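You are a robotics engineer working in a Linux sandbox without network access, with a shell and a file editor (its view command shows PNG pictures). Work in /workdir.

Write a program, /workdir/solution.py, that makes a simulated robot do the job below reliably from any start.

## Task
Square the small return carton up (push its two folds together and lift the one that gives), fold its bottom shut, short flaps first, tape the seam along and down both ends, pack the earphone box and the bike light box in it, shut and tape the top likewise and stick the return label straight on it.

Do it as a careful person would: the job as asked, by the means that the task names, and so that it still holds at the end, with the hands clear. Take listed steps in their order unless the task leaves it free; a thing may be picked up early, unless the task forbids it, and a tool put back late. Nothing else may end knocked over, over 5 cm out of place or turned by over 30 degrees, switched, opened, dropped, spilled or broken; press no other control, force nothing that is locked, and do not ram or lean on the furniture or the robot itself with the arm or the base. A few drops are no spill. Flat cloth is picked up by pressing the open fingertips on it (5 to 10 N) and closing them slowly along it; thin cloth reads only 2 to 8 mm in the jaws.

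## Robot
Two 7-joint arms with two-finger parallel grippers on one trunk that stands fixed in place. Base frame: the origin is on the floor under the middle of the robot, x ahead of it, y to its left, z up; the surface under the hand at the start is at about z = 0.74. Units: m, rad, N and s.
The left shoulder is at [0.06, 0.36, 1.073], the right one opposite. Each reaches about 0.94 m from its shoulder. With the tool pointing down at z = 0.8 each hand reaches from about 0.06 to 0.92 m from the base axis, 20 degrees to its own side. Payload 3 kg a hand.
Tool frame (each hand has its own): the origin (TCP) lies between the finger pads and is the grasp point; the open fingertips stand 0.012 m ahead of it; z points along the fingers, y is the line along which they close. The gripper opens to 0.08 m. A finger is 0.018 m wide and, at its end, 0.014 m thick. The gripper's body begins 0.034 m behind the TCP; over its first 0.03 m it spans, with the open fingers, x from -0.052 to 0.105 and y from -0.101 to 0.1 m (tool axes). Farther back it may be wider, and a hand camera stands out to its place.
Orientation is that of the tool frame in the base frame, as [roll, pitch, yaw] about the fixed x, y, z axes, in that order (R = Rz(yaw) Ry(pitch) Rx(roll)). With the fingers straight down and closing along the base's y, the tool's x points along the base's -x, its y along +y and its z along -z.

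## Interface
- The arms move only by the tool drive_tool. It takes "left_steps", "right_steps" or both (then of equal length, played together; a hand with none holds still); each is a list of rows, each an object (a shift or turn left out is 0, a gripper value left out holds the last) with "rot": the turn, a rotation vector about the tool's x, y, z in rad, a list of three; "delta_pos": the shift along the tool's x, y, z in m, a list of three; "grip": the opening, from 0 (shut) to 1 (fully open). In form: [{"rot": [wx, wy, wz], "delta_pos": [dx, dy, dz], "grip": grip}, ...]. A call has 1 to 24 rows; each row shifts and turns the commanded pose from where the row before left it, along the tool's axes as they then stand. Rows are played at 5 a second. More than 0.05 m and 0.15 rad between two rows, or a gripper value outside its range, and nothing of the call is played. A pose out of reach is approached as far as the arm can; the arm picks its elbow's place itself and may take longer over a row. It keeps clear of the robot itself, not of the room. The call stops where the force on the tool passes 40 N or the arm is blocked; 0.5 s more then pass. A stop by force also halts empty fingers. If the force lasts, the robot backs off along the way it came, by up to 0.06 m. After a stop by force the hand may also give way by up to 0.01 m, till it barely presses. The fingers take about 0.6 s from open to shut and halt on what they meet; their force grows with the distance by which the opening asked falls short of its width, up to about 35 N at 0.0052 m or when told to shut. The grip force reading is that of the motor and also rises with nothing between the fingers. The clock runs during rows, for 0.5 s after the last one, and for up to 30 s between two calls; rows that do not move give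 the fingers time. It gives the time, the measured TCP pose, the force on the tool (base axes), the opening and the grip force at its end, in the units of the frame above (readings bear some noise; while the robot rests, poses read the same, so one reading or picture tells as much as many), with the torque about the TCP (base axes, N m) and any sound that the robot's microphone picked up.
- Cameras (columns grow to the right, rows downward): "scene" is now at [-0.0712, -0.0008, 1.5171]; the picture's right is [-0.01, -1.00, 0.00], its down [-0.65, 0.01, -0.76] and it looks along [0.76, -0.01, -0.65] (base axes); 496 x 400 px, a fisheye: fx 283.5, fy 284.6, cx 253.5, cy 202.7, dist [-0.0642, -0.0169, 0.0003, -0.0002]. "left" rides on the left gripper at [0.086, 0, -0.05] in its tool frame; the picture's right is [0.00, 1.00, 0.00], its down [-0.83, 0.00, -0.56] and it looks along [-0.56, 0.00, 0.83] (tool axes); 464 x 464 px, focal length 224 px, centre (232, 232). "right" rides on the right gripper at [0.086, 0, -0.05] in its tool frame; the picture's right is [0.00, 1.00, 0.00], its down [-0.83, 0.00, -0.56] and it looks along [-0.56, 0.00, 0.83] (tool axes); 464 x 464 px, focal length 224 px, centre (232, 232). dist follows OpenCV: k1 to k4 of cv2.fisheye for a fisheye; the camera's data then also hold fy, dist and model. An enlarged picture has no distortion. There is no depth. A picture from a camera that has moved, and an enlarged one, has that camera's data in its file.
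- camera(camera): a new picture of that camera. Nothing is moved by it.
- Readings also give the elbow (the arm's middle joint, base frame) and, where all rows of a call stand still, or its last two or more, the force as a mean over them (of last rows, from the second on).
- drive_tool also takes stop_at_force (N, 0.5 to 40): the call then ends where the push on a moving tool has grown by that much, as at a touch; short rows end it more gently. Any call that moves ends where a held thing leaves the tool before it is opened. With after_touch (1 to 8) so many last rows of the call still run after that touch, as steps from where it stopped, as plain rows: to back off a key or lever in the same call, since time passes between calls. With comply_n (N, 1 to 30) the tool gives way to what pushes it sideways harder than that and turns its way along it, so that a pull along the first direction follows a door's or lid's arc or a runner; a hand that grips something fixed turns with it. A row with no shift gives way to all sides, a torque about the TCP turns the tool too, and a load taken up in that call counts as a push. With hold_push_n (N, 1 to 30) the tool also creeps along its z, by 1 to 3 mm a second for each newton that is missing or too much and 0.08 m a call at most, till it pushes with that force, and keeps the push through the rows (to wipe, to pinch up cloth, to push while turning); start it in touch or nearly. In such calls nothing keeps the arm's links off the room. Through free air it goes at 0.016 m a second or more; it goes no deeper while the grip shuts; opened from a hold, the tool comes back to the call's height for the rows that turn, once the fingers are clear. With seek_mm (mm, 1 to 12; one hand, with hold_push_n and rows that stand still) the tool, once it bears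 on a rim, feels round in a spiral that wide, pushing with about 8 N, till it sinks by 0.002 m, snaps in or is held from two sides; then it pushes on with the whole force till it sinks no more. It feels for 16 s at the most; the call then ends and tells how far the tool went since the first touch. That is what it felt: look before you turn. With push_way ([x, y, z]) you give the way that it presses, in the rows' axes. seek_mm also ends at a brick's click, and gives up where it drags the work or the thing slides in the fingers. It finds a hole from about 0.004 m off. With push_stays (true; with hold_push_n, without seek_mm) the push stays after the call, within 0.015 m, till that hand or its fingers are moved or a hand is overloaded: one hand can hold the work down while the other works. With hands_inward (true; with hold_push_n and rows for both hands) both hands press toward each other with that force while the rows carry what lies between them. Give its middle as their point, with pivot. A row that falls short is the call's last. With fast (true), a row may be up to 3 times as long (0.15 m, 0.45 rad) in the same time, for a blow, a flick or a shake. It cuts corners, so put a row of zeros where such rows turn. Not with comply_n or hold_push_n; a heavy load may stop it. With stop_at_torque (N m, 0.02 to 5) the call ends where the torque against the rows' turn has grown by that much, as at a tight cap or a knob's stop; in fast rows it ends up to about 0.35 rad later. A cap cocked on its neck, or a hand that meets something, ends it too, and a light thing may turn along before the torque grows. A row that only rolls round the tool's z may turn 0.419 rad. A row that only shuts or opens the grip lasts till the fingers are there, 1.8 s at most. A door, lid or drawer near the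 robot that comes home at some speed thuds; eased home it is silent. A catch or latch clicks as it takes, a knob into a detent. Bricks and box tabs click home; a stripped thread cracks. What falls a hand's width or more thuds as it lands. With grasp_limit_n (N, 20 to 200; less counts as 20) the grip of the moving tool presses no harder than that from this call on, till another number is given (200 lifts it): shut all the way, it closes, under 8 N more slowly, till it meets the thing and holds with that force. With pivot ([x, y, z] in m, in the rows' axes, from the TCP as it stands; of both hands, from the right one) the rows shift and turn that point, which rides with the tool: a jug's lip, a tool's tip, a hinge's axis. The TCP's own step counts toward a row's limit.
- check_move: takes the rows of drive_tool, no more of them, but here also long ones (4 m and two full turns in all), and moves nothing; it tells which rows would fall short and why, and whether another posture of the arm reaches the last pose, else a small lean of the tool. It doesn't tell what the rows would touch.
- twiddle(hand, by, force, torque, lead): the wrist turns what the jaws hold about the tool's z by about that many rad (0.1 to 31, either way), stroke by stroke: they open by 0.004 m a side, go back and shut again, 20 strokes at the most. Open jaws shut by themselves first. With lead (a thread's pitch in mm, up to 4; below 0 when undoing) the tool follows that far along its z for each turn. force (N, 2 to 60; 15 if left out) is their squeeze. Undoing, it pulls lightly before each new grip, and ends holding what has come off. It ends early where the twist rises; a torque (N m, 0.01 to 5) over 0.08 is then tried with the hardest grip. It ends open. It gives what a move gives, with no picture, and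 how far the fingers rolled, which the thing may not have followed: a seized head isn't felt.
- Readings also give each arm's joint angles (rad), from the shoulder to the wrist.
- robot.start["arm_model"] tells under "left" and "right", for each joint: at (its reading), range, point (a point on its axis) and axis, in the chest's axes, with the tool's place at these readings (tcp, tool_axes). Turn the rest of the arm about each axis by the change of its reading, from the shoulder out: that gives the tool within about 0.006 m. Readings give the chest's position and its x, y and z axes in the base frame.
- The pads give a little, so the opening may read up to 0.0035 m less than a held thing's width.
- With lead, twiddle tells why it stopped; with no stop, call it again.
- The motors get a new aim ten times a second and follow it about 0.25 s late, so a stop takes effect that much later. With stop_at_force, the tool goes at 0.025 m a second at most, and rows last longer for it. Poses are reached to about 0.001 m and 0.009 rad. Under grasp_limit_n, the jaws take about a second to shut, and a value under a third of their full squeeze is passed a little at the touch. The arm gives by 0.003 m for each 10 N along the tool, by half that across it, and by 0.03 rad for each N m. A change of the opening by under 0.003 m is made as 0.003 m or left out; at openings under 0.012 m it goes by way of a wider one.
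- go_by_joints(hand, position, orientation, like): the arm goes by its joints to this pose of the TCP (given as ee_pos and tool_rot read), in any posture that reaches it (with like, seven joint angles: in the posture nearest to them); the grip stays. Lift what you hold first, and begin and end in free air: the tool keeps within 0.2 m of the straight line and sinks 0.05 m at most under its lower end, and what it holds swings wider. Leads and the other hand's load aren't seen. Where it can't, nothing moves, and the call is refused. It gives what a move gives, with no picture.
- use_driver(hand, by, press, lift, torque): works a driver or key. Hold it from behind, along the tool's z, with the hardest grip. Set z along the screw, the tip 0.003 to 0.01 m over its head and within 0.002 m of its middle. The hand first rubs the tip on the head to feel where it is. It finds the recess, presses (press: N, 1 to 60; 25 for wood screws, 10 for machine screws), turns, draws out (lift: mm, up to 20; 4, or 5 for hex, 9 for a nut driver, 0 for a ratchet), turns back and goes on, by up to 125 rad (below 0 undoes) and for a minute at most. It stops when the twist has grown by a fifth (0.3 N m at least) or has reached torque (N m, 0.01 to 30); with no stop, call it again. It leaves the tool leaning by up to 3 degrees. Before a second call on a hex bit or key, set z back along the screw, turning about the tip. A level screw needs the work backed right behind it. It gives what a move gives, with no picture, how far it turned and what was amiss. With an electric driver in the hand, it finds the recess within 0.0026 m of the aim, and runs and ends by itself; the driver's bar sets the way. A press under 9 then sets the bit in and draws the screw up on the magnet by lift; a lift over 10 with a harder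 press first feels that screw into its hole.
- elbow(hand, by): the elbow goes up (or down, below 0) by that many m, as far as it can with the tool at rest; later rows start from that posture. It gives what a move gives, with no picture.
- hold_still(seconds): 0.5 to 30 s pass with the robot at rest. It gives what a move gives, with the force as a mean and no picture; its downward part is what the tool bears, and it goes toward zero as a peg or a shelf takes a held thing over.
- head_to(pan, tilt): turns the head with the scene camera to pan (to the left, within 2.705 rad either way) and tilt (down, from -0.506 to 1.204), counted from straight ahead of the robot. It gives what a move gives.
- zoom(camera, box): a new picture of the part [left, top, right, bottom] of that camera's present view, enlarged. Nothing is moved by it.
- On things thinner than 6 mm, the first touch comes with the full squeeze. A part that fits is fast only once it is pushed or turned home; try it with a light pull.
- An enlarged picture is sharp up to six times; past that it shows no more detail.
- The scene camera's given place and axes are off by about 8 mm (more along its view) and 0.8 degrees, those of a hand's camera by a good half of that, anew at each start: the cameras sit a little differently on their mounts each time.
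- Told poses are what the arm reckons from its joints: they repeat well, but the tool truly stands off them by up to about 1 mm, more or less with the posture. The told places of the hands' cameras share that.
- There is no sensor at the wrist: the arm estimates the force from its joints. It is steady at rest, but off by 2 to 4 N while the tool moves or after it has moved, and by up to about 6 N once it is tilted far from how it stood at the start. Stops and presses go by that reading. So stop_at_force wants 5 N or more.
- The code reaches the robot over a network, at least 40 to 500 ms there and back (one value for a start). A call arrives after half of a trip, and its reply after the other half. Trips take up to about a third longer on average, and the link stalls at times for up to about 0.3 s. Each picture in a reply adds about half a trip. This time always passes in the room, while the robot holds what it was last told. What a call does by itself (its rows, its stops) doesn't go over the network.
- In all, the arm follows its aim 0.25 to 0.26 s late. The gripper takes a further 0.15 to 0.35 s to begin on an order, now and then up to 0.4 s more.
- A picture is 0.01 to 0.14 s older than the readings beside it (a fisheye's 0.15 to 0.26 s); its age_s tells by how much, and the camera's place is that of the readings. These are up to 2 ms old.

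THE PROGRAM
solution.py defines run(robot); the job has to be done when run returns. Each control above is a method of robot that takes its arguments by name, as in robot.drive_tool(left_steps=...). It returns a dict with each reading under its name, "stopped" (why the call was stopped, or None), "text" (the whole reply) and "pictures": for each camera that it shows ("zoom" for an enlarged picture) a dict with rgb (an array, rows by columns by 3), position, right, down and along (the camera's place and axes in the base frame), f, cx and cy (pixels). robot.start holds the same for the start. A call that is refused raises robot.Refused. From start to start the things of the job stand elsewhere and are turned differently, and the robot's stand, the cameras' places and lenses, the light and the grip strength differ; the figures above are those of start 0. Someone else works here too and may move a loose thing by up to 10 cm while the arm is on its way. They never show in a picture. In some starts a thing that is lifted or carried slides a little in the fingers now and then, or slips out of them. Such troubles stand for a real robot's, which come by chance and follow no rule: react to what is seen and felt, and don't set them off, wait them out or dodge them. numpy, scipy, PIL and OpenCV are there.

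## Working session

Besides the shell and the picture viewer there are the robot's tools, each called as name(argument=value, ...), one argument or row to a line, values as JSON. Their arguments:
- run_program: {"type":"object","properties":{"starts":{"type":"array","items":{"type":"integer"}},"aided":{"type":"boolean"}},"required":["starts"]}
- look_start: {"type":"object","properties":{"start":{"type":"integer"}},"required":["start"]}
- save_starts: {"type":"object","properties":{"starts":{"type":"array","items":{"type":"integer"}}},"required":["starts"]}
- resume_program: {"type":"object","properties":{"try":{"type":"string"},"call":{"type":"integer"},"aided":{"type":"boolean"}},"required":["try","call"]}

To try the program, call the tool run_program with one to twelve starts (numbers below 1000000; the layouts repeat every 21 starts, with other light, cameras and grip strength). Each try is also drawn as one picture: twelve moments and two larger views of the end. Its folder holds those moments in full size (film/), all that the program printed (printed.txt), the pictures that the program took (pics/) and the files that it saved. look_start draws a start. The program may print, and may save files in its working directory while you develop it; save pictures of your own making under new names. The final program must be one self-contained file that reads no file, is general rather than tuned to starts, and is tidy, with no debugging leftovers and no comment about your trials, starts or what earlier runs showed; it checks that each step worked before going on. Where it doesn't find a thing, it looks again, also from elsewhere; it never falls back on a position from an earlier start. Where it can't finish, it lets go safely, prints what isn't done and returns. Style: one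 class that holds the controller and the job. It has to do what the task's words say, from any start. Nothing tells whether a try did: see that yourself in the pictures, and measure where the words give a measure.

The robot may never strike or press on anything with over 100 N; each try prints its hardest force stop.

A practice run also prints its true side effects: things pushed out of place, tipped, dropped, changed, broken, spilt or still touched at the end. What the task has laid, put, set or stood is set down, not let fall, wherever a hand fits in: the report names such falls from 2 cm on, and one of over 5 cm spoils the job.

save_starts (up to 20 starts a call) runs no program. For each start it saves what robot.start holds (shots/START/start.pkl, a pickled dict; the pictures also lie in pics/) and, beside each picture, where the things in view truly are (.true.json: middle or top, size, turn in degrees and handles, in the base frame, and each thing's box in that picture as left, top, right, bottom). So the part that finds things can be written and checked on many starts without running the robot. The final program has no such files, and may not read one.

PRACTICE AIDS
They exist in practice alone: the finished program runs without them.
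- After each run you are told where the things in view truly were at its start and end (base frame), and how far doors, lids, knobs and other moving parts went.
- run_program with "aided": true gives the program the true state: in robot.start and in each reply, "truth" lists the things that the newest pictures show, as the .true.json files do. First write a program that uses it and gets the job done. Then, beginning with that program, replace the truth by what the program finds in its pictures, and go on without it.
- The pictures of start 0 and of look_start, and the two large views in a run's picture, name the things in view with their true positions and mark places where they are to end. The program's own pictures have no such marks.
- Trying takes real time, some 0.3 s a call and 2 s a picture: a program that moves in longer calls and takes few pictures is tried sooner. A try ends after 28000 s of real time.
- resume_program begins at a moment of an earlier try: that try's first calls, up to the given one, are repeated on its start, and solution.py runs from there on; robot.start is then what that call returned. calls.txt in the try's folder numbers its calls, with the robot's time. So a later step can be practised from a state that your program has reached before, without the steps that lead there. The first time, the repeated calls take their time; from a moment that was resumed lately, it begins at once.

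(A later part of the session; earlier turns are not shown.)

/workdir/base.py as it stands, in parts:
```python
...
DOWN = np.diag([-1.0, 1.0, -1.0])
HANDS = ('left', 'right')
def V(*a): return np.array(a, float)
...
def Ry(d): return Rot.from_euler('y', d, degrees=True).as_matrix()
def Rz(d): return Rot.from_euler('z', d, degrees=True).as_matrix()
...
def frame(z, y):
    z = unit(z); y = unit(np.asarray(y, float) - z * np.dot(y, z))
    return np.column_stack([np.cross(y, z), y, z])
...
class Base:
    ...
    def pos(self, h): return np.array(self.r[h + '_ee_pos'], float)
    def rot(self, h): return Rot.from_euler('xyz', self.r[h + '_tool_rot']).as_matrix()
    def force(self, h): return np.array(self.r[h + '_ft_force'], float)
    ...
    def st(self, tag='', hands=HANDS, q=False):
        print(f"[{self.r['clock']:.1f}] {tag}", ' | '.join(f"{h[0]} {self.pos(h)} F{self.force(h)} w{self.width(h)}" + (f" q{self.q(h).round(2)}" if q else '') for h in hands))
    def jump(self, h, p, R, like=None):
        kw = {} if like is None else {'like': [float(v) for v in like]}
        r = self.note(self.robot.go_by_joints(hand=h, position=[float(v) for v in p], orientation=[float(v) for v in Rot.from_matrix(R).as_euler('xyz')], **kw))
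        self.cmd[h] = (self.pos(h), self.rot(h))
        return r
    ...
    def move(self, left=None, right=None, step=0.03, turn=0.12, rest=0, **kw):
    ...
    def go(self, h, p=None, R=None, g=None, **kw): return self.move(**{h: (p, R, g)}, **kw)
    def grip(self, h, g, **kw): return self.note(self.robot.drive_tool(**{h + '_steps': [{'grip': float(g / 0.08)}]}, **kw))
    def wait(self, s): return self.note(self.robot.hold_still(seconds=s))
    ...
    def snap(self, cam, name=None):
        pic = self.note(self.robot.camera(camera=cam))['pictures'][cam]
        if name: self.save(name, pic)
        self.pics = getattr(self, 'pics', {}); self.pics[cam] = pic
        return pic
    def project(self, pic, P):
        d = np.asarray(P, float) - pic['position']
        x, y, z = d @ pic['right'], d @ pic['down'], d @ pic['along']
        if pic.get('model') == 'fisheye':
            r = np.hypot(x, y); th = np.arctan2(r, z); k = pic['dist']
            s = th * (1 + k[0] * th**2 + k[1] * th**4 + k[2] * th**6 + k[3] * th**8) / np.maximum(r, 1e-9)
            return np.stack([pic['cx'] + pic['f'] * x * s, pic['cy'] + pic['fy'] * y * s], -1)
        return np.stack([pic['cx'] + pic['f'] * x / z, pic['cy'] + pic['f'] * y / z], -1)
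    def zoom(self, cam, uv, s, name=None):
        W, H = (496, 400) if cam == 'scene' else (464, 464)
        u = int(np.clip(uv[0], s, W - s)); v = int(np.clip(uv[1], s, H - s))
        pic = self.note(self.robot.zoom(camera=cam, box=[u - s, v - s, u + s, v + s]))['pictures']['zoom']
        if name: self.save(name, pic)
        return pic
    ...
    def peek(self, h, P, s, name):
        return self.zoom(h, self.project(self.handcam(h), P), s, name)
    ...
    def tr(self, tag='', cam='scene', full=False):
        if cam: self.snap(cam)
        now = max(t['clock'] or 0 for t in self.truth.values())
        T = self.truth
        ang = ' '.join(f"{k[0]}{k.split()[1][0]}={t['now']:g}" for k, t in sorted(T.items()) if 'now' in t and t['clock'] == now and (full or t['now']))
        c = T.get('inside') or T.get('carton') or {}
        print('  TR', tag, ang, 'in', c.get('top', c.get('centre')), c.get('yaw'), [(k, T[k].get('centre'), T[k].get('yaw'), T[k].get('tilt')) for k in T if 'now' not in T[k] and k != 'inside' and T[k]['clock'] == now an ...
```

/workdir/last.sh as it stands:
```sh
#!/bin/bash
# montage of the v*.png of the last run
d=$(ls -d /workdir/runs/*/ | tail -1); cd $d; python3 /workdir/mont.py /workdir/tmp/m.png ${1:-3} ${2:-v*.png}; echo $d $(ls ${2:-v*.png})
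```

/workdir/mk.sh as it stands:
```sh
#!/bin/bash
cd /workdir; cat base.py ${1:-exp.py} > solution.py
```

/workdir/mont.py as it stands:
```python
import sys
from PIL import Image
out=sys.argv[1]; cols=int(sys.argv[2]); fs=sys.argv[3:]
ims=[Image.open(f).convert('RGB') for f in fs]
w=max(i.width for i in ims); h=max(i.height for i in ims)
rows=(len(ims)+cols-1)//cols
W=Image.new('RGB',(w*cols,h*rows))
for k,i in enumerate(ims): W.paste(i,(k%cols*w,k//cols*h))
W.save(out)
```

View /workdir/tmp/m.png

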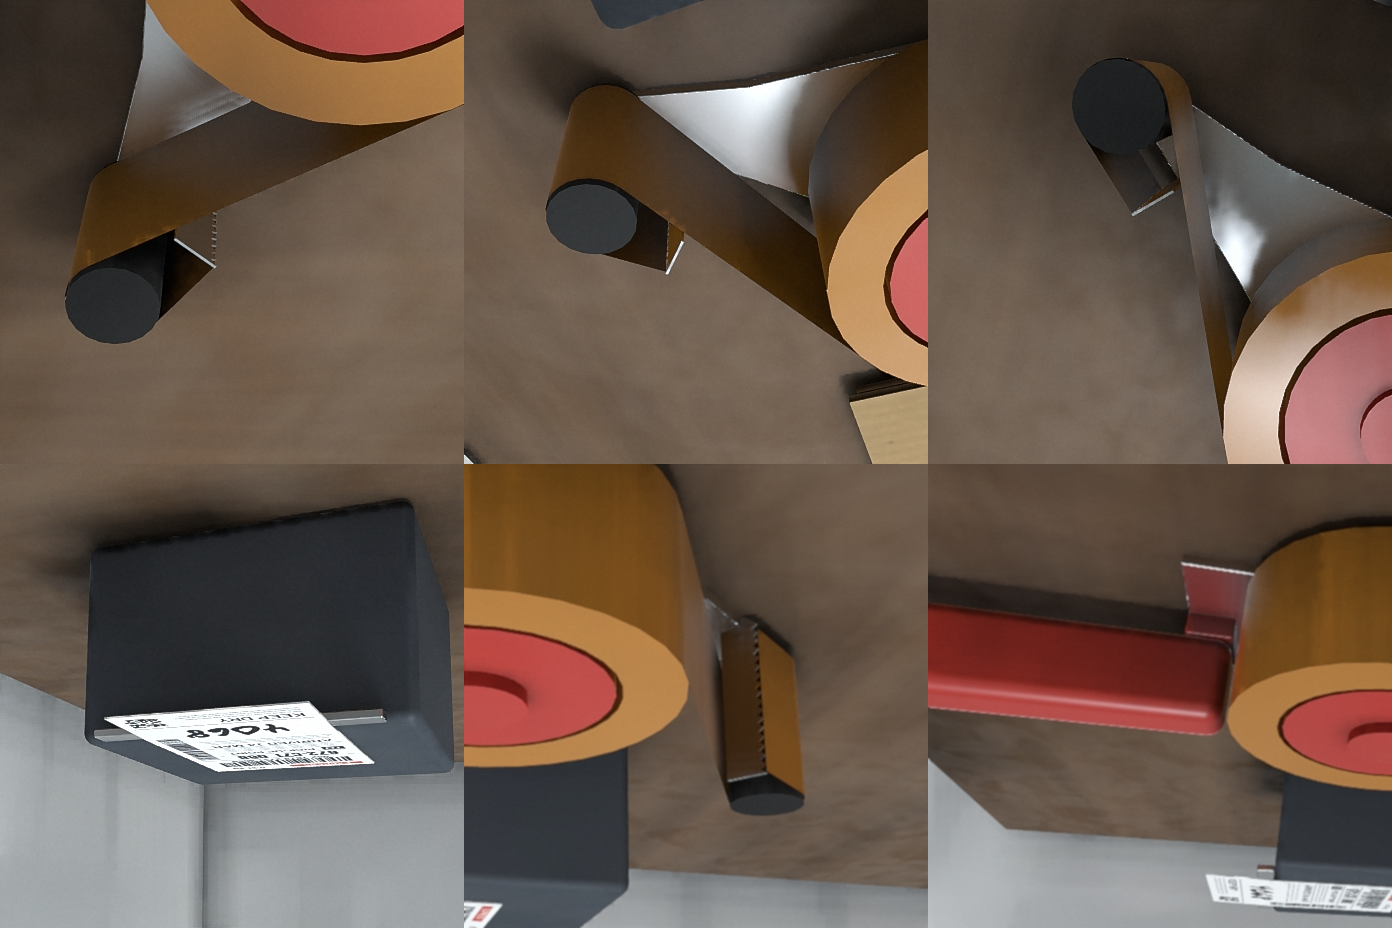

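View /workdir/tmp/m2.png

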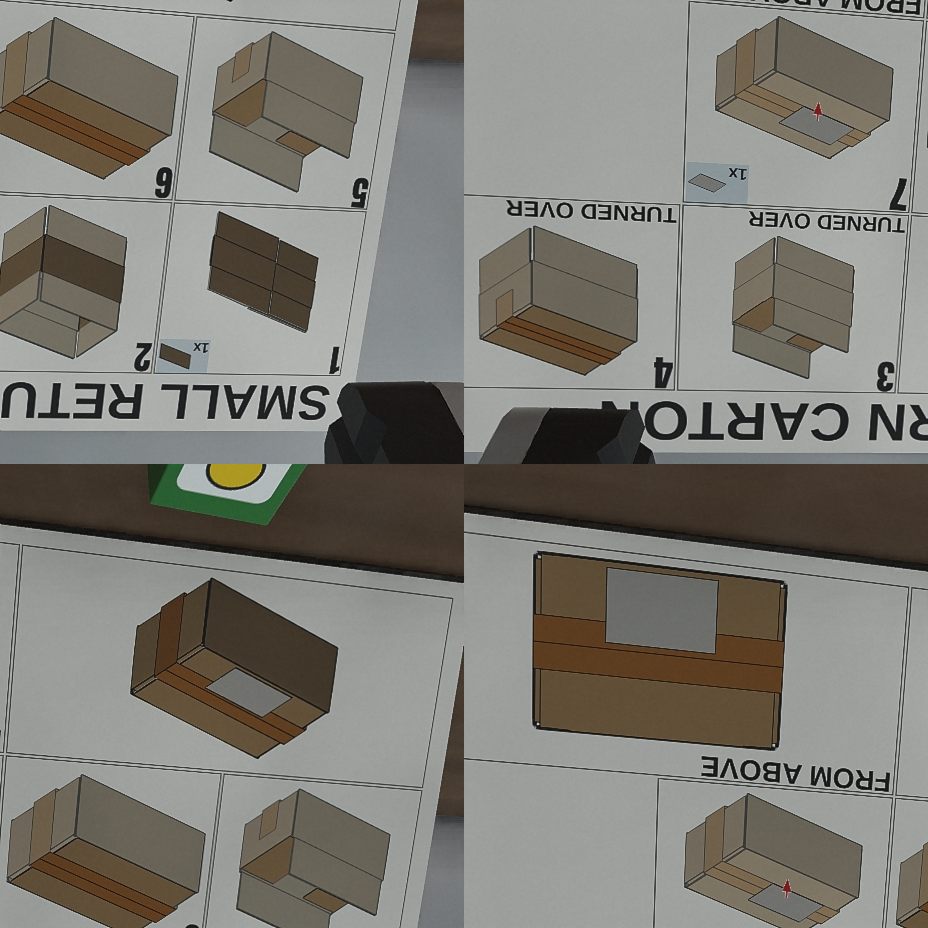

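```bash
cd /workdir
cat > exp.py <<'E'
ROLLER=V(-0.1935,-0.0345,-0.002)
HOME={'left':V(0.04,-0.46,0,2.6,0,1.0,0.03),'right':V(0.13,-0.29,0,2.44,0,1.0,0.13)}
def gunR(lam,yaw=0):
    return Rz(yaw)@Ry(-lam)@np.column_stack([V(0,0,1),V(1,0,0),V(0,1,0)])
def run(robot):
    b=Base(robot)
    b.wait(0.5); b.cmd={h:(b.pos(h),b.rot(h)) for h in HANDS}; b.st('start',q=True)
    C=Rz(-19); c=V(0.663,-0.020,0); zh=0.912
    def W(p,R): return (c+C@np.asarray(p,float),C@R)
    b.go('right',b.pos('right')+V(-0.04,-0.10,0.03)); b.st(q=True)
    b.jump('right',V(0.55,-0.30,1.0),DOWN,HOME['right']); b.st(q=True); b.tr()
    b.go('right',V(0.668,-0.279,0.87),DOWN,0.05); b.go('right',V(0.668,-0.279,0.769),step=0.02,rest=1); r=b.grip('right',0); b.st('grasp')
    b.go('right',V(0.668,-0.279,0.90),step=0.02); b.st(); b.go('right',V(0.64,-0.29,1.12))
    def gp(x,z,lam): R=gunR(lam); return W(V(x,0,zh+z)-R@ROLLER,R)
    p,R=gp(0.15,0.04,-5)
    b.go('right',p+C@V(-0.03,-0.12,0),R); b.st(q=True); b.snap('scene','s'); b.go('right',p,R); b.st(q=True); b.snap('scene','s')
    b.go('right',*gp(0.145,-0.05,-20),step=0.015,rest=2); b.st(q=True); b.snap('scene','s'); b.tr()
E
./mk.sh
```

```text
(no output)
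```

resume_program(
  try="029_start3",
  call=156,
  aided=true,
)

```text
start 3: the program ran to its end; ended at 332 s after 16 calls; force stops 0; side effects: rt carton back bottom is still touched; rt carton front bottom is still touched; rt gun is still touched; picture: runs/030_start3/film.png
truly, at the start (base frame, m): earphone box middle [0.612, 0.407, 0.757], turned 27.0 degrees; small return carton inside top [0.653, 0.105, 0.818], turned -90.0 degrees; bike light box middle [0.892, 0.083, 0.76], turned -93.0 degrees; return label middle [0.738, -0.425, 0.815], turned -90.0 degrees; red tape gun middle [0.719, -0.262, 0.769], turned 0.0 degrees; small return carton back bottom flap middle [0.609, -0.045, 0.751], turned to 0.0 degrees (shut 90.0, open 0.0); small return carton back wall middle [0.695, -0.045, 0.751], turned to 178.0 degrees (shut 90.0, open 0.0); small return carton left bottom flap middle [0.613, 0.14, 0.748], turned to 0.0 degrees (shut 90.0, open 0.0); small return carton back top flap middle [0.781, -0.045, 0.751], turned to 0.0 degrees (shut 90.0, open 0.0); small return carton front bottom flap middle [0.609, 0.105, 0.742], turned to 0.0 degrees (shut 90.0, open 0.0); label feeder middle [0.771, -0.425, 0.777], turned -90.0 degrees; small return carton left wall middle [0.695, 0.14, 0.748], turned to 2.0 degrees (shut 90.0, open 0.0); small return carton left top flap middle [0.777, 0.14, 0.748], turned to 0.0 degrees (shut 90.0, open 0.0); small return carton front top flap middle [0.781, 0.105, 0.742], turned to 0.0 degrees (shut 90.0, open 0.0)
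truly, at the end (base frame, m): small return carton middle [0.638, -0.093, 0.864], turned -19.0 degrees; earphone box middle [0.612, 0.407, 0.757], turned 27.0 degrees; small return carton inside top [0.663, -0.02, 0.906], turned -19.0 degrees; bike light box middle [0.892, 0.083, 0.76], turned -93.0 degrees; return label middle [0.738, -0.425, 0.815], turned -90.0 degrees; small return carton back bottom flap middle [0.679, 0.015, 0.916], turned to 84.1 degrees (shut 90.0, open 0.0); small return carton front bottom flap middle [0.65, -0.057, 0.915], turned to 85.2 degrees (shut 90.0, open 0.0); small return carton left bottom flap middle [0.595, 0.002, 0.909], turned to 89.5 degrees (shut 90.0, open 0.0); red tape gun middle [0.892, -0.095, 0.979], turned 162.0 degrees; small return carton right bottom flap middle [0.735, -0.044, 0.909], turned to 89.5 degrees (shut 90.0, open 0.0); small return carton back wall middle [0.692, 0.051, 0.864], turned to 91.6 degrees (shut 90.0, open 0.0); small return carton left wall middle [0.559, 0.016, 0.864], turned to 88.4 degrees (shut 90.0, open 0.0); small return carton right wall middle [0.771, -0.057, 0.864], turned to 88.4 degrees (shut 90.0, open 0.0); small return carton front top flap middle [0.638, -0.092, 0.778], turned to 1.0 degrees (shut 90.0, open 0.0); small return carton left top flap middle [0.559, 0.016, 0.782], turned to 0.0 degrees (shut 90.0, open 0.0); small return carton right top flap middle [0.77, -0.058, 0.782], turned to -0.0 degrees (shut 90.0, open 0.0)
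truly, parts that move: small return carton back bottom flap turns from 90 (shut) to 0 (open) degrees: 0 at the start, 0 to 84.1 on the way, 84.1 at the end; small return carton back wall turns from 90 (shut) to 0 (open) degrees: 178 at the start, 91.4 to 178 on the way, 91.6 at the end; small return carton left bottom flap turns from 90 (shut) to 0 (open) degrees: 0 at the start, 0 to 89.5 on the way, 89.5 at the end; small return carton back top flap turns from 90 (shut) to 0 (open) degrees: 0 at the start, -0.6 to 1.1 on the way, 0.4 at the end; small return carton front bottom flap turns from 90 (shut) to 0 (open) degrees: 0 at the start, 0 to 85.2 on the way, 85.2 at the end; small return carton left wall turns from 90 (shut) to 0 (open) degrees: 2 at the start, 2 to 88.6 on the way, 88.4 at the end; small return carton left top flap turns from 90 (shut) to 0 (open) degrees: 0 at the start, 0 to 0 on the way, 0 at the end; small return carton front top flap turns from 90 (shut) to 0 (open) degrees: 0 at the start, 0 to 1 on the way, 1 at the end
[306.8] start l [ 0.6617 -0.0186  0.9322] F[-0.4  1.3 16.4] w0.0788 q[ 0.38  0.65  0.23  1.51 -0.18  1.    0.34] | r [0.4944 0.0058 0.9347] F[ 2.  -4.8  3.5] w0.0125 q[ 1.24  0.46 -0.2   2.24 -1.71  1.41 -1.58]
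[308.4]  l [ 0.6617 -0.0183  0.9316] F[-0.1  1.7 15.6] w0.0792 q[ 0.38  0.65  0.23  1.51 -0.18  1.    0.34] | r [ 0.4547 -0.0944  0.9654] F[-0.9 -2.8  2.6] w0.0125 q[ 1.23  0.17 -0.22  2.6  -1.79  1.45 -1.51]
[311.6]  l [ 0.6618 -0.0183  0.9304] F[ 0.4  1.5 13.6] w0.0792 q[ 0.38  0.65  0.23  1.51 -0.18  1.    0.34] | r [ 0.5497 -0.2996  1.0001] F[-0.1  0.7  0.1] w0.0125 q[-0.03 -0.07  0.15  2.35  0.02  0.87  0.12]
  TR  bb=82.4 bw=91.6 fb=83.4 ft=1 lb=89.4 lw=88.4 rb=89.4 rw=88.4 in [0.663, -0.02, 0.906] -19.0 []
[317.3] grasp l [ 0.6615 -0.0182  0.9297] F[-0.1  1.7 13.4] w0.0792 | r [ 0.6679 -0.2791  0.7695] F[1.3 1.3 0.4] w0.0218
[319.3]  l [ 0.6615 -0.0182  0.9296] F[ 0.2  1.8 13.2] w0.0792 | r [ 0.6678 -0.2786  0.9   ] F[ 1.3  1.4 -3.8] w0.0218
[326.2]  l [ 0.6615 -0.0182  0.9294] F[ 0.6  1.4 11.9] w0.0792 q[ 0.38  0.65  0.23  1.51 -0.18  1.    0.34] | r [ 0.7858 -0.1859  1.1418] F[-0.6 -3.7 -5. ] w0.0218 q[-0.24  0.49  0.31  1.64  1.64  1.2   1.08]
[328.3]  l [ 0.6615 -0.0182  0.9293] F[-0.9  2.5 13.4] w0.0792 q[ 0.38  0.65  0.23  1.51 -0.18  1.    0.34] | r [ 0.8526 -0.0819  1.1411] F[-0.9 -3.6 -4.8] w0.0218 q[-0.04  0.76  0.33  1.23  1.58  1.    1.2 ]
[331.2]  l [ 0.6614 -0.0183  0.9292] F[-0.6  2.6 13. ] w0.0792 q[ 0.38  0.65  0.23  1.51 -0.18  1.    0.34] | r [ 0.8928 -0.0958  1.0317] F[-1.7 -3.  -6.5] w0.0218 q[-0.01  1.08  0.3   0.94  1.53  1.04  1.44]
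  TR  bb=84.1 bw=91.6 fb=85.2 ft=1 lb=89.5 lw=88.4 rb=89.5 rw=88.4 in [0.663, -0.02, 0.906] -19.0 []
```

```bash
cd /workdir && ./last.sh 3
```

```text
/workdir/runs/030_start3/ v01_s.png v02_s.png v03_s.png
```

View /workdir/runs/030_start3/film.png

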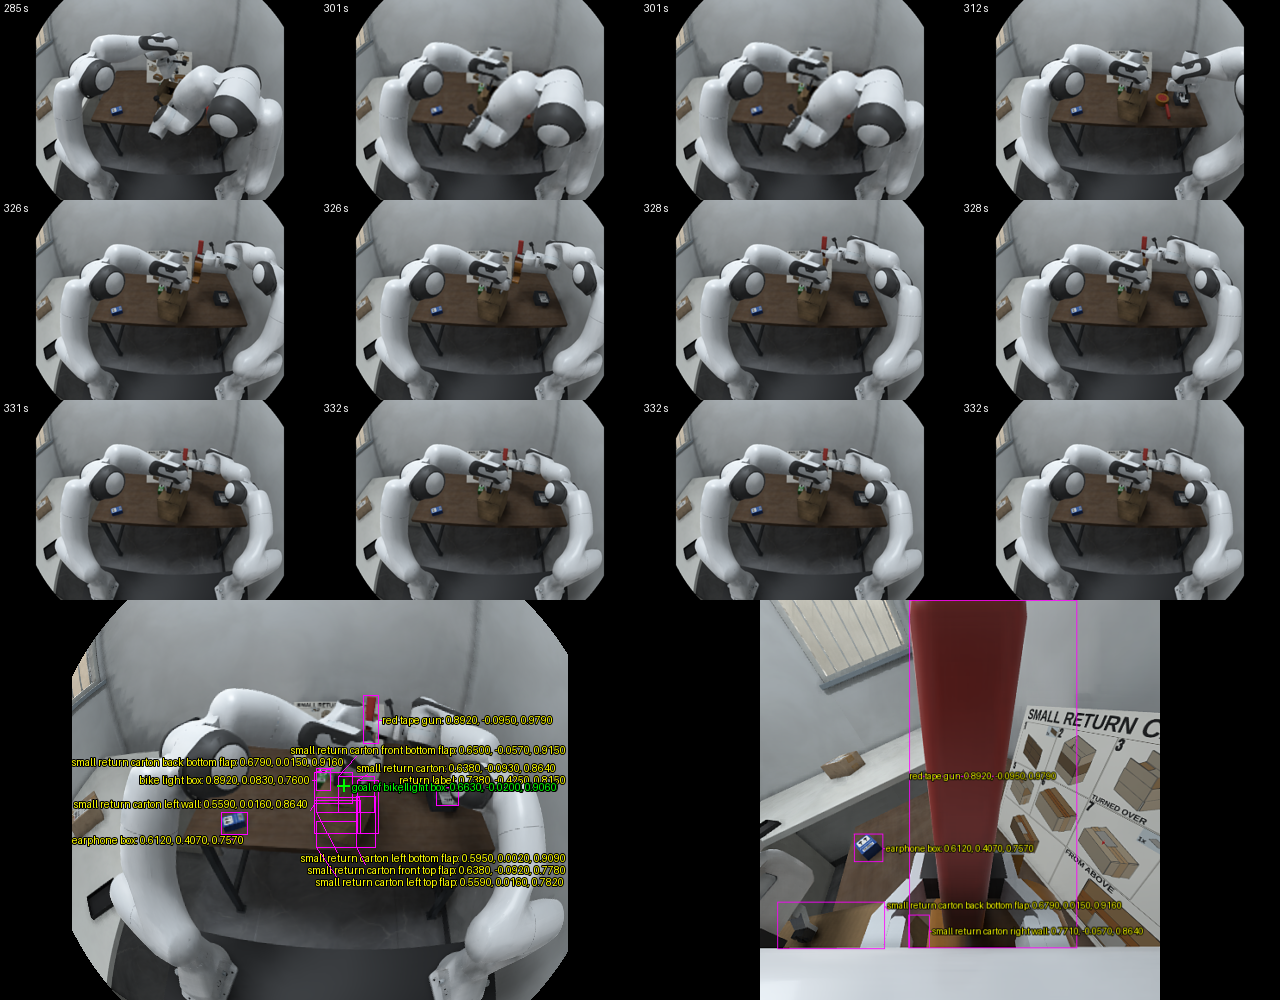

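```bash
cd /workdir && tail -3 runs/030_start3/calls.txt; cat > exp.py <<'E'
ROLLER=V(-0.1935,-0.0345,-0.002)
def gunR(lam,yaw=0):
    return Rz(yaw)@Ry(-lam)@np.column_stack([V(0,0,1),V(1,0,0),V(0,1,0)])
def run(robot):
    b=Base(robot)
    b.wait(0.5); b.cmd={h:(b.pos(h),b.rot(h)) for h in HANDS}; b.st('start',q=True)
    C=Rz(-19); c=V(0.663,-0.020,0); zh=0.912
    def W(p,R): return (c+C@np.asarray(p,float),C@R)
    def gp(x,z,lam): R=gunR(lam); return W(V(x,0,zh+z)-R@ROLLER,R)
    def rl(tag):
        p=C.T@(b.pos('right')+b.rot('right')@ROLLER-c)-V(0,0,zh)
        print(f"[{b.r['clock']:.1f}]",tag,'roller',p,'F',C.T@b.force('right'),'T',C.T@np.array(b.r['right_torque']),'Fl',C.T@b.force('left'))
    b.go('left',*W(V(-0.05,0,0.921),DOWN),step=0.01,rest=1); b.tr()
    for x in [0.135,0.128,0.124,0.120,0.116]:
        b.go('right',*gp(x,-0.045,-20),step=0.004,rest=2); rl(x)
    b.go('right',*gp(0.116,-0.005,-20),step=0.004,rest=2); rl('up'); b.tr()
    b.move(right=[gp(0.1135+0.003*np.cos(np.radians(a)),0.0035+0.008*np.sin(np.radians(a)),-20+a/9) for a in range(0,91,10)],step=0.004,rest=2); rl('edge'); b.tr(); b.snap('left','l')
    b.go('right',*gp(0.07,0.0105,-10),step=0.004,rest=2); rl('top'); b.tr(); b.snap('left','l')
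    b.go('right',*gp(0.03,0.0105,-10),step=0.004,rest=2); rl('top'); b.tr(); b.snap('left','l'); b.peek('left',c+C@V(0.07,0,zh),80,'lz')
    b.go('left',b.pos('left')+V(0,0,0.03)); b.tr('left off')
    b.go('left',b.pos('left')+V(-0.05,0.2,0.1)); b.snap('scene','s')
    b.go('right',*gp(-0.06,0.0105,-10),step=0.004,rest=2); rl('top'); b.tr(); pic=b.snap('scene'); b.zoom('scene',b.project(pic,c+V(0,0,zh)),60,'sz')
E
./mk.sh
```

```text
170 331.2 s drive_tool
171 331.3 s camera
172 331.6 s camera
```

resume_program(
  try="030_start3",
  call=172,
  aided=true,
)

```text
start 3: the program ran to its end; ended at 368 s after 29 calls; force stops 0; side effects: rt gun is still touched; picture: runs/031_start3/film.png
truly, at the start (base frame, m): earphone box middle [0.612, 0.407, 0.757], turned 27.0 degrees; small return carton inside top [0.653, 0.105, 0.818], turned -90.0 degrees; bike light box middle [0.892, 0.083, 0.76], turned -93.0 degrees; return label middle [0.738, -0.425, 0.815], turned -90.0 degrees; red tape gun middle [0.719, -0.262, 0.769], turned 0.0 degrees; small return carton back bottom flap middle [0.609, -0.045, 0.751], turned to 0.0 degrees (shut 90.0, open 0.0); small return carton back wall middle [0.695, -0.045, 0.751], turned to 178.0 degrees (shut 90.0, open 0.0); small return carton left bottom flap middle [0.613, 0.14, 0.748], turned to 0.0 degrees (shut 90.0, open 0.0); small return carton back top flap middle [0.781, -0.045, 0.751], turned to 0.0 degrees (shut 90.0, open 0.0); small return carton front bottom flap middle [0.609, 0.105, 0.742], turned to 0.0 degrees (shut 90.0, open 0.0); label feeder middle [0.771, -0.425, 0.777], turned -90.0 degrees; small return carton left wall middle [0.695, 0.14, 0.748], turned to 2.0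 degrees (shut 90.0, open 0.0); small return carton left top flap middle [0.777, 0.14, 0.748], turned to 0.0 degrees (shut 90.0, open 0.0); small return carton front top flap middle [0.781, 0.105, 0.742], turned to 0.0 degrees (shut 90.0, open 0.0)
truly, at the end (base frame, m): small return carton middle [0.593, -0.079, 0.864], turned -19.0 degrees; earphone box middle [0.612, 0.407, 0.757], turned 27.0 degrees; small return carton inside top [0.619, -0.007, 0.906], turned -19.0 degrees; bike light box middle [0.892, 0.083, 0.76], turned -93.0 degrees; return label middle [0.738, -0.425, 0.815], turned -90.0 degrees; red tape gun middle [0.677, -0.023, 1.055], turned 161.0 degrees; small return carton right bottom flap middle [0.691, -0.031, 0.908], turned to 89.8 degrees (shut 90.0, open 0.0); small return carton back bottom flap middle [0.636, 0.028, 0.912], turned to 90.1 degrees (shut 90.0, open 0.0); small return carton front bottom flap middle [0.606, -0.043, 0.912], turned to 90.1 degrees (shut 90.0, open 0.0); small return carton left bottom flap middle [0.551, 0.016, 0.908], turned to 89.8 degrees (shut 90.0, open 0.0); small return carton back wall middle [0.648, 0.065, 0.864], turned to 91.7 degrees (shut 90.0, open 0.0); small return carton left wall middle [0.515, 0.03, 0.864], turned to 88.3 degrees (shut 90.0, open 0.0); small return carton right wall middle [0.726, -0.044, 0.864], turned to 88.3 degrees (shut 90.0, open 0.0); small return carton back top flap middle [0.648, 0.064, 0.778], turned to 0.6 degrees (shut 90.0, open 0.0); small return carton left top flap middle [0.515, 0.03, 0.782], turned to 0.0 degrees (shut 90.0, open 0.0); small return carton right top flap middle [0.726, -0.045, 0.782], turned to -0.0 degrees (shut 90.0, open 0.0)
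truly, parts that move: small return carton back bottom flap turns from 90 (shut) to 0 (open) degrees: 0 at the start, 0 to 90.3 on the way, 90.1 at the end; small return carton back wall turns from 90 (shut) to 0 (open) degrees: 178 at the start, 91.6 to 178 on the way, 91.7 at the end; small return carton left bottom flap turns from 90 (shut) to 0 (open) degrees: 0 at the start, 0 to 90 on the way, 89.8 at the end; small return carton back top flap turns from 90 (shut) to 0 (open) degrees: 0 at the start, 0 to 0.6 on the way, 0.6 at the end; small return carton front bottom flap turns from 90 (shut) to 0 (open) degrees: 0 at the start, 0 to 90.3 on the way, 90.1 at the end; small return carton left wall turns from 90 (shut) to 0 (open) degrees: 2 at the start, 2 to 88.4 on the way, 88.3 at the end; small return carton left top flap turns from 90 (shut) to 0 (open) degrees: 0 at the start, 0 to 0 on the way, 0 at the end; small return carton front top flap turns from 90 (shut) to 0 (open) degrees: 0 at the start, 0 to 1 on the way, 0.8 at the end
[332.8] start l [ 0.6615 -0.0183  0.9294] F[-0.3  2.4 12.8] w0.0792 q[ 0.38  0.65  0.23  1.51 -0.18  1.    0.34] | r [ 0.8929 -0.0957  1.0323] F[-1.  -3.9 -6.9] w0.0218 q[-0.02  1.07  0.3   0.95  1.54  1.04  1.43]
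  TR  bb=90 bw=91.7 fb=90 ft=0.9 lb=89.7 lw=88.3 rb=89.7 rw=88.3 in [0.619, -0.007, 0.906] -19.0 []
[336.4] 0.135 roller [ 0.1346 -0.0002 -0.045 ] F [ 0.9178 -3.2799 -5.    ] T [ 0.574  -0.1619  0.1   ] Fl [ 4.4533  0.5815 18.3   ]
[337.8] 0.128 roller [ 0.1277 -0.0001 -0.0458] F [ 3.2785 -2.1497 -7.2   ] T [ 0.9733 -0.2466  0.49  ] Fl [ 4.4239  0.3599 18.3   ]
[339.0] 0.124 roller [ 0.1234  0.0003 -0.0454] F [ 0.6605 -2.8397 -6.5   ] T [ 0.8609 -0.0737  0.18  ] Fl [ 4.3913  0.4544 18.3   ]
[340.2] 0.12 roller [ 0.1191  0.0004 -0.045 ] F [ 0.8202 -2.9962 -5.8   ] T [ 0.6822 -0.2305  0.39  ] Fl [ 4.2967  0.4219 18.3   ]
[341.4] 0.116 roller [ 0.1153  0.0001 -0.0452] F [ 1.4651 -4.2548 -6.2   ] T [ 0.7758 -0.103   0.23  ] Fl [ 4.3587  0.549  18.3   ]
[344.4] up roller [ 0.1159  0.     -0.0049] F [ 1.2528 -5.174  -7.6   ] T [ 0.6558 -0.1232 -0.05  ] Fl [ 4.3587  0.549  18.3   ]
  TR  bb=90 bw=91.7 fb=90 ft=0.9 lb=89.7 lw=88.3 rb=89.7 rw=88.3 in [0.619, -0.007, 0.906] -19.0 []
[349.7] edge roller [ 0.1124 -0.0011  0.0123] F [ 0.4    -2.0833 -5.5   ] T [0.6761 0.0636 0.02  ] Fl [ 4.1696  0.4839 18.3   ]
  TR  bb=90.1 bw=91.7 fb=90.1 ft=0.9 lb=89.8 lw=88.3 rb=89.8 rw=88.3 in [0.619, -0.007, 0.906] -19.0 []
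[353.4] top roller [ 0.0691 -0.0015  0.0112] F [ 1.7006 -2.4815 -6.8   ] T [ 0.6878 -0.1545  0.29  ] Fl [ 4.0425  0.5459 18.1   ]
  TR  bb=90.1 bw=91.7 fb=90.1 ft=0.9 lb=89.8 lw=88.3 rb=89.8 rw=88.3 in [0.619, -0.007, 0.906] -19.0 []
    TEXT 357.0 ['heard: rip']
[357.0] top roller [ 0.0284 -0.0009  0.0121] F [ 3.0011 -2.8798 -0.5   ] T [0.9595 0.1929 0.43  ] Fl [ 4.6549 -0.6182 18.2   ]
  TR  bb=90.3 bw=91.7 fb=90.3 ft=0.9 lb=90 lw=88.3 rb=90 rw=88.3 in [0.619, -0.007, 0.906] -19.0 []
  TR left off bb=90.3 bw=91.7 fb=90.2 ft=0.8 lb=90 lw=88.3 rb=90 rw=88.3 in [0.619, -0.007, 0.906] -19.0 []
    TEXT 367.9 ['heard: rip']
[367.9] top roller [-0.0635 -0.0005  0.0124] F [ 0.693  -2.9342  1.5   ] T [0.4369 0.2668 0.14  ] Fl [-0.372  -0.7627  0.1   ]
  TR  bb=90.1 bw=91.7 fb=90.1 ft=0.8 lb=89.8 lw=88.3 rb=89.8 rw=88.3 in [0.619, -0.007, 0.906] -19.0 []
```

```bash
cd /workdir && ./last.sh 3
```

```text
/workdir/runs/031_start3/ v01_l.png v02_l.png v03_l.png v04_lz.png v05_s.png v06_sz.png
```

View /workdir/tmp/m.png

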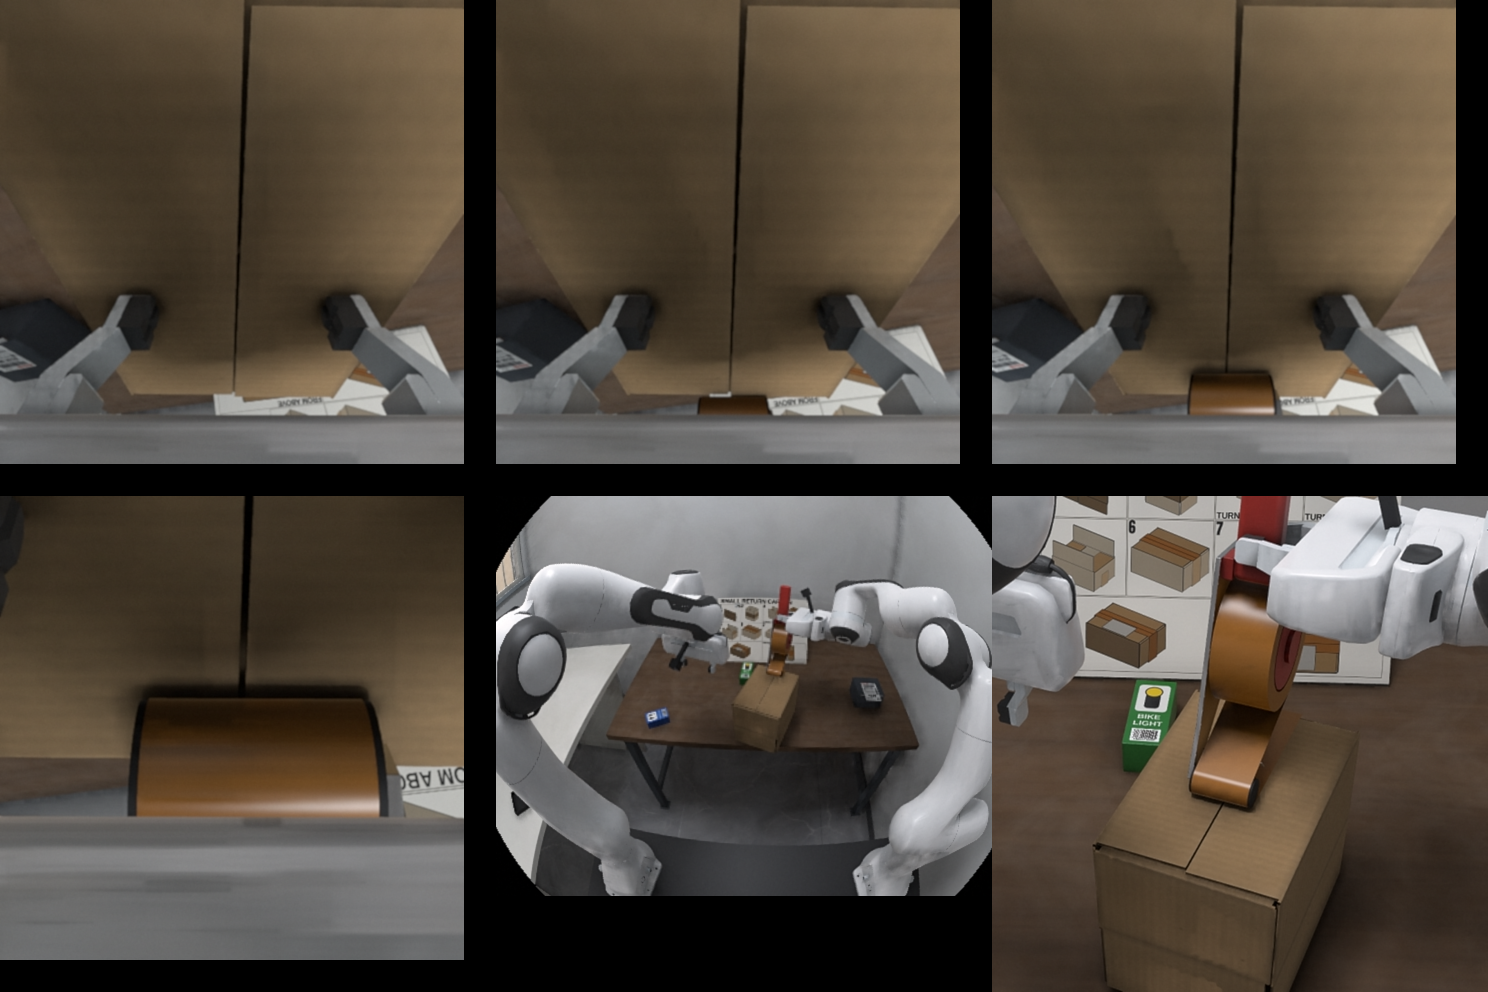

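```bash
cd /workdir; tail -2 runs/031_start3/calls.txt
cat > exp.py <<'E'
ROLLER=V(-0.1935,-0.0345,-0.002)
def gunR(lam,yaw=0):
    return Rz(yaw)@Ry(-lam)@np.column_stack([V(0,0,1),V(1,0,0),V(0,1,0)])
def run(robot):
    b=Base(robot)
    b.wait(0.5); b.cmd={h:(b.pos(h),b.rot(h)) for h in HANDS}; b.st('start',q=True)
    C=Rz(-19); c=V(0.619,-0.007,0); zh=0.912
    def W(p,R): return (c+C@np.asarray(p,float),C@R)
    def gp(x,z,lam): R=gunR(lam); return W(V(x,0,zh+z)-R@ROLLER,R)
    def rl(tag):
        p=C.T@(b.pos('right')+b.rot('right')@ROLLER-c)-V(0,0,zh)
        print(f"[{b.r['clock']:.1f}]",tag,'roller',p,'F',C.T@b.force('right'),'T',C.T@np.array(b.r['right_torque']),'Fl',C.T@b.force('left'))
    def see(n): pic=b.snap('scene'); b.zoom('scene',b.project(pic,c+C@V(-0.11,0,zh-0.02)),45,n); b.tr(cam=None)
    b.go('right',*gp(-0.06,0.0105,10),step=0.004,turn=0.05,rest=2); rl('top')
    s=np.radians(30); R=frame([0,-np.sin(s),-np.cos(s)],[1,0,0])
    b.go('left',*W(V(0.04,0.10,zh+0.08),R)); b.st(q=True)
    b.go('left',*W(V(0.04,0.066,zh+0.022),R),rest=2); b.st()
    b.go('left',*W(V(0.04,0.066,zh+0.012),R),step=0.003,rest=2); b.st(); b.tr()
    b.go('right',*gp(-0.1135,0.0105,30),step=0.004,turn=0.05,rest=2); rl('edge'); see('edge')
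    b.move(right=[gp(-0.1135-0.006*np.sin(np.radians(a)),0.0035+0.007*np.cos(np.radians(a)),30+a*0.4) for a in range(0,91,10)],step=0.004,rest=2); rl('round'); b.st(q=True)
    b.go('right',*gp(-0.1195,-0.05,66),step=0.004,rest=2); rl('down'); see('down'); b.st(q=True)
    for lam in [50,42,36,30,24]:
        b.go('right',*gp(-0.1195,-0.05,lam),turn=0.04,rest=2); rl(lam)
    see('cut')
    b.go('right',*gp(-0.16,-0.05,24),step=0.004,rest=2); rl('off'); see('off')
    b.go('right',*gp(-0.17,0.05,24),step=0.01,rest=2); rl('off'); see('off')
E
./mk.sh
```

```text
200 368.1 s camera
201 368.3 s zoom
```

resume_program(
  try="031_start3",
  call=201,
  aided=true,
)

```text
start 3: the program ran to its end; ended at 422 s after 29 calls; force stops 0; side effects: rt carton back bottom is still touched; rt gun is still touched; picture: runs/032_start3/film.png
truly, at the start (base frame, m): earphone box middle [0.612, 0.407, 0.757], turned 27.0 degrees; small return carton inside top [0.653, 0.105, 0.818], turned -90.0 degrees; bike light box middle [0.892, 0.083, 0.76], turned -93.0 degrees; return label middle [0.738, -0.425, 0.815], turned -90.0 degrees; red tape gun middle [0.719, -0.262, 0.769], turned 0.0 degrees; small return carton back bottom flap middle [0.609, -0.045, 0.751], turned to 0.0 degrees (shut 90.0, open 0.0); small return carton back wall middle [0.695, -0.045, 0.751], turned to 178.0 degrees (shut 90.0, open 0.0); small return carton left bottom flap middle [0.613, 0.14, 0.748], turned to 0.0 degrees (shut 90.0, open 0.0); small return carton back top flap middle [0.781, -0.045, 0.751], turned to 0.0 degrees (shut 90.0, open 0.0); small return carton front bottom flap middle [0.609, 0.105, 0.742], turned to 0.0 degrees (shut 90.0, open 0.0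); label feeder middle [0.771, -0.425, 0.777], turned -90.0 degrees; small return carton left wall middle [0.695, 0.14, 0.748], turned to 2.0 degrees (shut 90.0, open 0.0); small return carton left top flap middle [0.777, 0.14, 0.748], turned to 0.0 degrees (shut 90.0, open 0.0); small return carton front top flap middle [0.781, 0.105, 0.742], turned to 0.0 degrees (shut 90.0, open 0.0)
truly, at the end (base frame, m): small return carton middle [0.603, -0.082, 0.864], turned -17.0 degrees; earphone box middle [0.612, 0.407, 0.757], turned 27.0 degrees; small return carton inside top [0.626, -0.008, 0.906], turned -17.0 degrees; return label middle [0.738, -0.425, 0.815], turned -90.0 degrees; small return carton back bottom flap middle [0.641, 0.027, 0.912], turned to 90.2 degrees (shut 90.0, open 0.0); small return carton back wall middle [0.652, 0.064, 0.864], turned to 91.7 degrees (shut 90.0, open 0.0); red tape gun middle [0.448, 0.055, 1.11], turned -20.0 degrees; small return carton right bottom flap middle [0.699, -0.029, 0.908], turned to 89.9 degrees (shut 90.0, open 0.0); small return carton front bottom flap middle [0.614, -0.045, 0.912], turned to 90.2 degrees (shut 90.0, open 0.0); small return carton right wall middle [0.735, -0.041, 0.864], turned to 88.3 degrees (shut 90.0, open 0.0); small return carton left bottom flap middle [0.557, 0.012, 0.908], turned to 89.9 degrees (shut 90.0, open 0.0); small return carton back top flap middle [0.652, 0.064, 0.778], turned to 0.1 degrees (shut 90.0, open 0.0); small return carton left wall middle [0.521, 0.024, 0.864], turned to 88.3 degrees (shut 90.0, open 0.0); small return carton right top flap middle [0.735, -0.042, 0.782], turned to -0.0 degrees (shut 90.0, open 0.0); small return carton front top flap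 middle [0.603, -0.082, 0.778], turned to 0.3 degrees (shut 90.0, open 0.0); small return carton left top flap middle [0.521, 0.024, 0.782], turned to 0.0 degrees (shut 90.0, open 0.0)
truly, parts that move: small return carton back bottom flap turns from 90 (shut) to 0 (open) degrees: 0 at the start, 0 to 90.3 on the way, 90.2 at the end; small return carton back wall turns from 90 (shut) to 0 (open) degrees: 178 at the start, 91.6 to 178 on the way, 91.7 at the end; small return carton left bottom flap turns from 90 (shut) to 0 (open) degrees: 0 at the start, 0 to 90 on the way, 89.9 at the end; small return carton back top flap turns from 90 (shut) to 0 (open) degrees: 0 at the start, 0 to 0.7 on the way, 0.1 at the end; small return carton front bottom flap turns from 90 (shut) to 0 (open) degrees: 0 at the start, 0 to 90.3 on the way, 90.2 at the end; small return carton left wall turns from 90 (shut) to 0 (open) degrees: 2 at the start, 2 to 88.4 on the way, 88.3 at the end; small return carton left top flap turns from 90 (shut) to 0 (open) degrees: 0 at the start, 0 to 0 on the way, 0 at the end; small return carton front top flap turns from 90 (shut) to 0 (open) degrees: 0 at the start, 0 to 1 on the way, 0.3 at the end
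.0431 0.9289] F[-3.4  4.  14. ] w0.0796 | r [0.5631 0.0155 1.1202] F[ 2.  -1.4  4.5] w0.0218
  TR  bb=90.2 bt=0.7 bw=91.7 fb=90.2 ft=0.6 lb=89.9 lw=88.3 rb=89.9 rw=88.3 in [0.619, -0.006, 0.906] -19.0 []
    TEXT 391.6 ['heard: rip']
[391.6] edge roller [-0.11    0.0002  0.0106] F [ 0.5427 -3.7263  2.8   ] T [ 0.5061 -0.3334  0.15  ] Fl [-3.914   2.4597 13.5   ]
  TR  bb=90.3 bt=0.7 bw=91.7 fb=90.3 ft=0.6 lb=90 lw=88.3 rb=90 rw=88.3 in [0.619, -0.006, 0.906] -19.0 []
[401.1] round roller [-0.1177  0.0014  0.0034] F [-2.4334 -3.3762  1.6   ] T [ 0.419  -0.4797  0.13  ] Fl [-1.9222  2.511  13.4   ]
[401.1]  l [0.6792 0.0431 0.9286] F[-1.   3.  13.4] w0.0796 q[ 0.04  0.64  0.4   1.62  0.36  0.93 -1.75] | r [0.3517 0.088  1.0207] F[-3.4 -2.4  1.6] w0.0218 q[ 0.06 -0.09  0.84  2.67  2.75  1.09 -0.92]
[405.0] down roller [-0.117   0.0012 -0.0547] F [ 1.7982 -2.7652 -4.5   ] T [0.6403 0.1676 0.33  ] Fl [ 0.9237  2.5391 12.6   ]
  TR  bb=90.3 bw=91.7 fb=90.3 ft=0.3 lb=89.9 lw=88.3 rb=90 rw=88.3 in [0.626, -0.009, 0.906] -17.0 []
[405.0]  l [0.6808 0.0434 0.9286] F[ 1.7  2.1 12.6] w0.0796 q[ 0.04  0.65  0.4   1.62  0.36  0.93 -1.75] | r [0.3541 0.0867 0.9657] F[ 0.8 -3.2 -4.5] w0.0222 q[ 0.04  0.16  0.8   2.65  2.7   1.18 -1.11]
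[407.9] 50 roller [-0.1159  0.0009 -0.0535] F [-0.8167 -3.7713 -6.    ] T [ 0.8347  0.3403 -0.08  ] Fl [ 0.9237  2.5391 12.4   ]
[409.7] 42 roller [-0.1164  0.0019 -0.054 ] F [ 0.0776 -1.454  -8.2   ] T [0.9734 0.0602 0.11  ] Fl [ 0.8291  2.5065 12.4   ]
    TEXT 411.3 ['heard: snap']
[411.3] 36 roller [-0.1168  0.0005 -0.0541] F [ 0.6279 -2.7451 -6.7   ] T [0.9634 0.1202 0.16  ] Fl [ 1.0508  2.4771 12.2   ]
[412.9] 30 roller [-0.1195  0.0021 -0.0542] F [-6.1008 -3.4756 -2.6   ] T [ 0.6555  0.5536 -0.05  ] Fl [ 1.429   2.6073 12.    ]
[414.5] 24 roller [-0.1253  0.003  -0.0524] F [-11.712   -5.3019   2.3   ] T [1.0628 0.9371 0.17  ] Fl [ 2.4722  2.6492 11.6   ]
  TR  bb=90.2 bt=0.1 bw=91.7 fb=90.2 ft=0.3 lb=89.9 lw=88.3 rb=89.9 rw=88.3 in [0.626, -0.008, 0.906] -17.0 []
[418.2] off roller [-0.1568  0.0016 -0.0544] F [ 1.3611 -3.3388 -6.    ] T [0.8153 0.0586 0.11  ] Fl [ 1.0508  2.4771 12.3   ]
  TR  bb=90.2 bt=0.1 bw=91.7 fb=90.2 ft=0.3 lb=89.9 lw=88.3 rb=89.9 rw=88.3 in [0.626, -0.008, 0.906] -17.0 []
[421.9] off roller [-0.1678  0.0016  0.0455] F [ 0.9736 -2.5203 -8.    ] T [ 0.9962 -0.006   0.34  ] Fl [ 0.3858  2.5654 12.4   ]
  TR  bb=90.2 bt=0.1 bw=91.7 fb=90.2 ft=0.3 lb=89.9 lw=88.3 rb=89.9 rw=88.3 in [0.626, -0.008, 0.906] -17.0 []
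```

```bash
cd /workdir; ./last.sh 3
```

```text
/workdir/runs/032_start3/ v01_edge.png v02_down.png v03_cut.png v04_off.png v05_off.png
```

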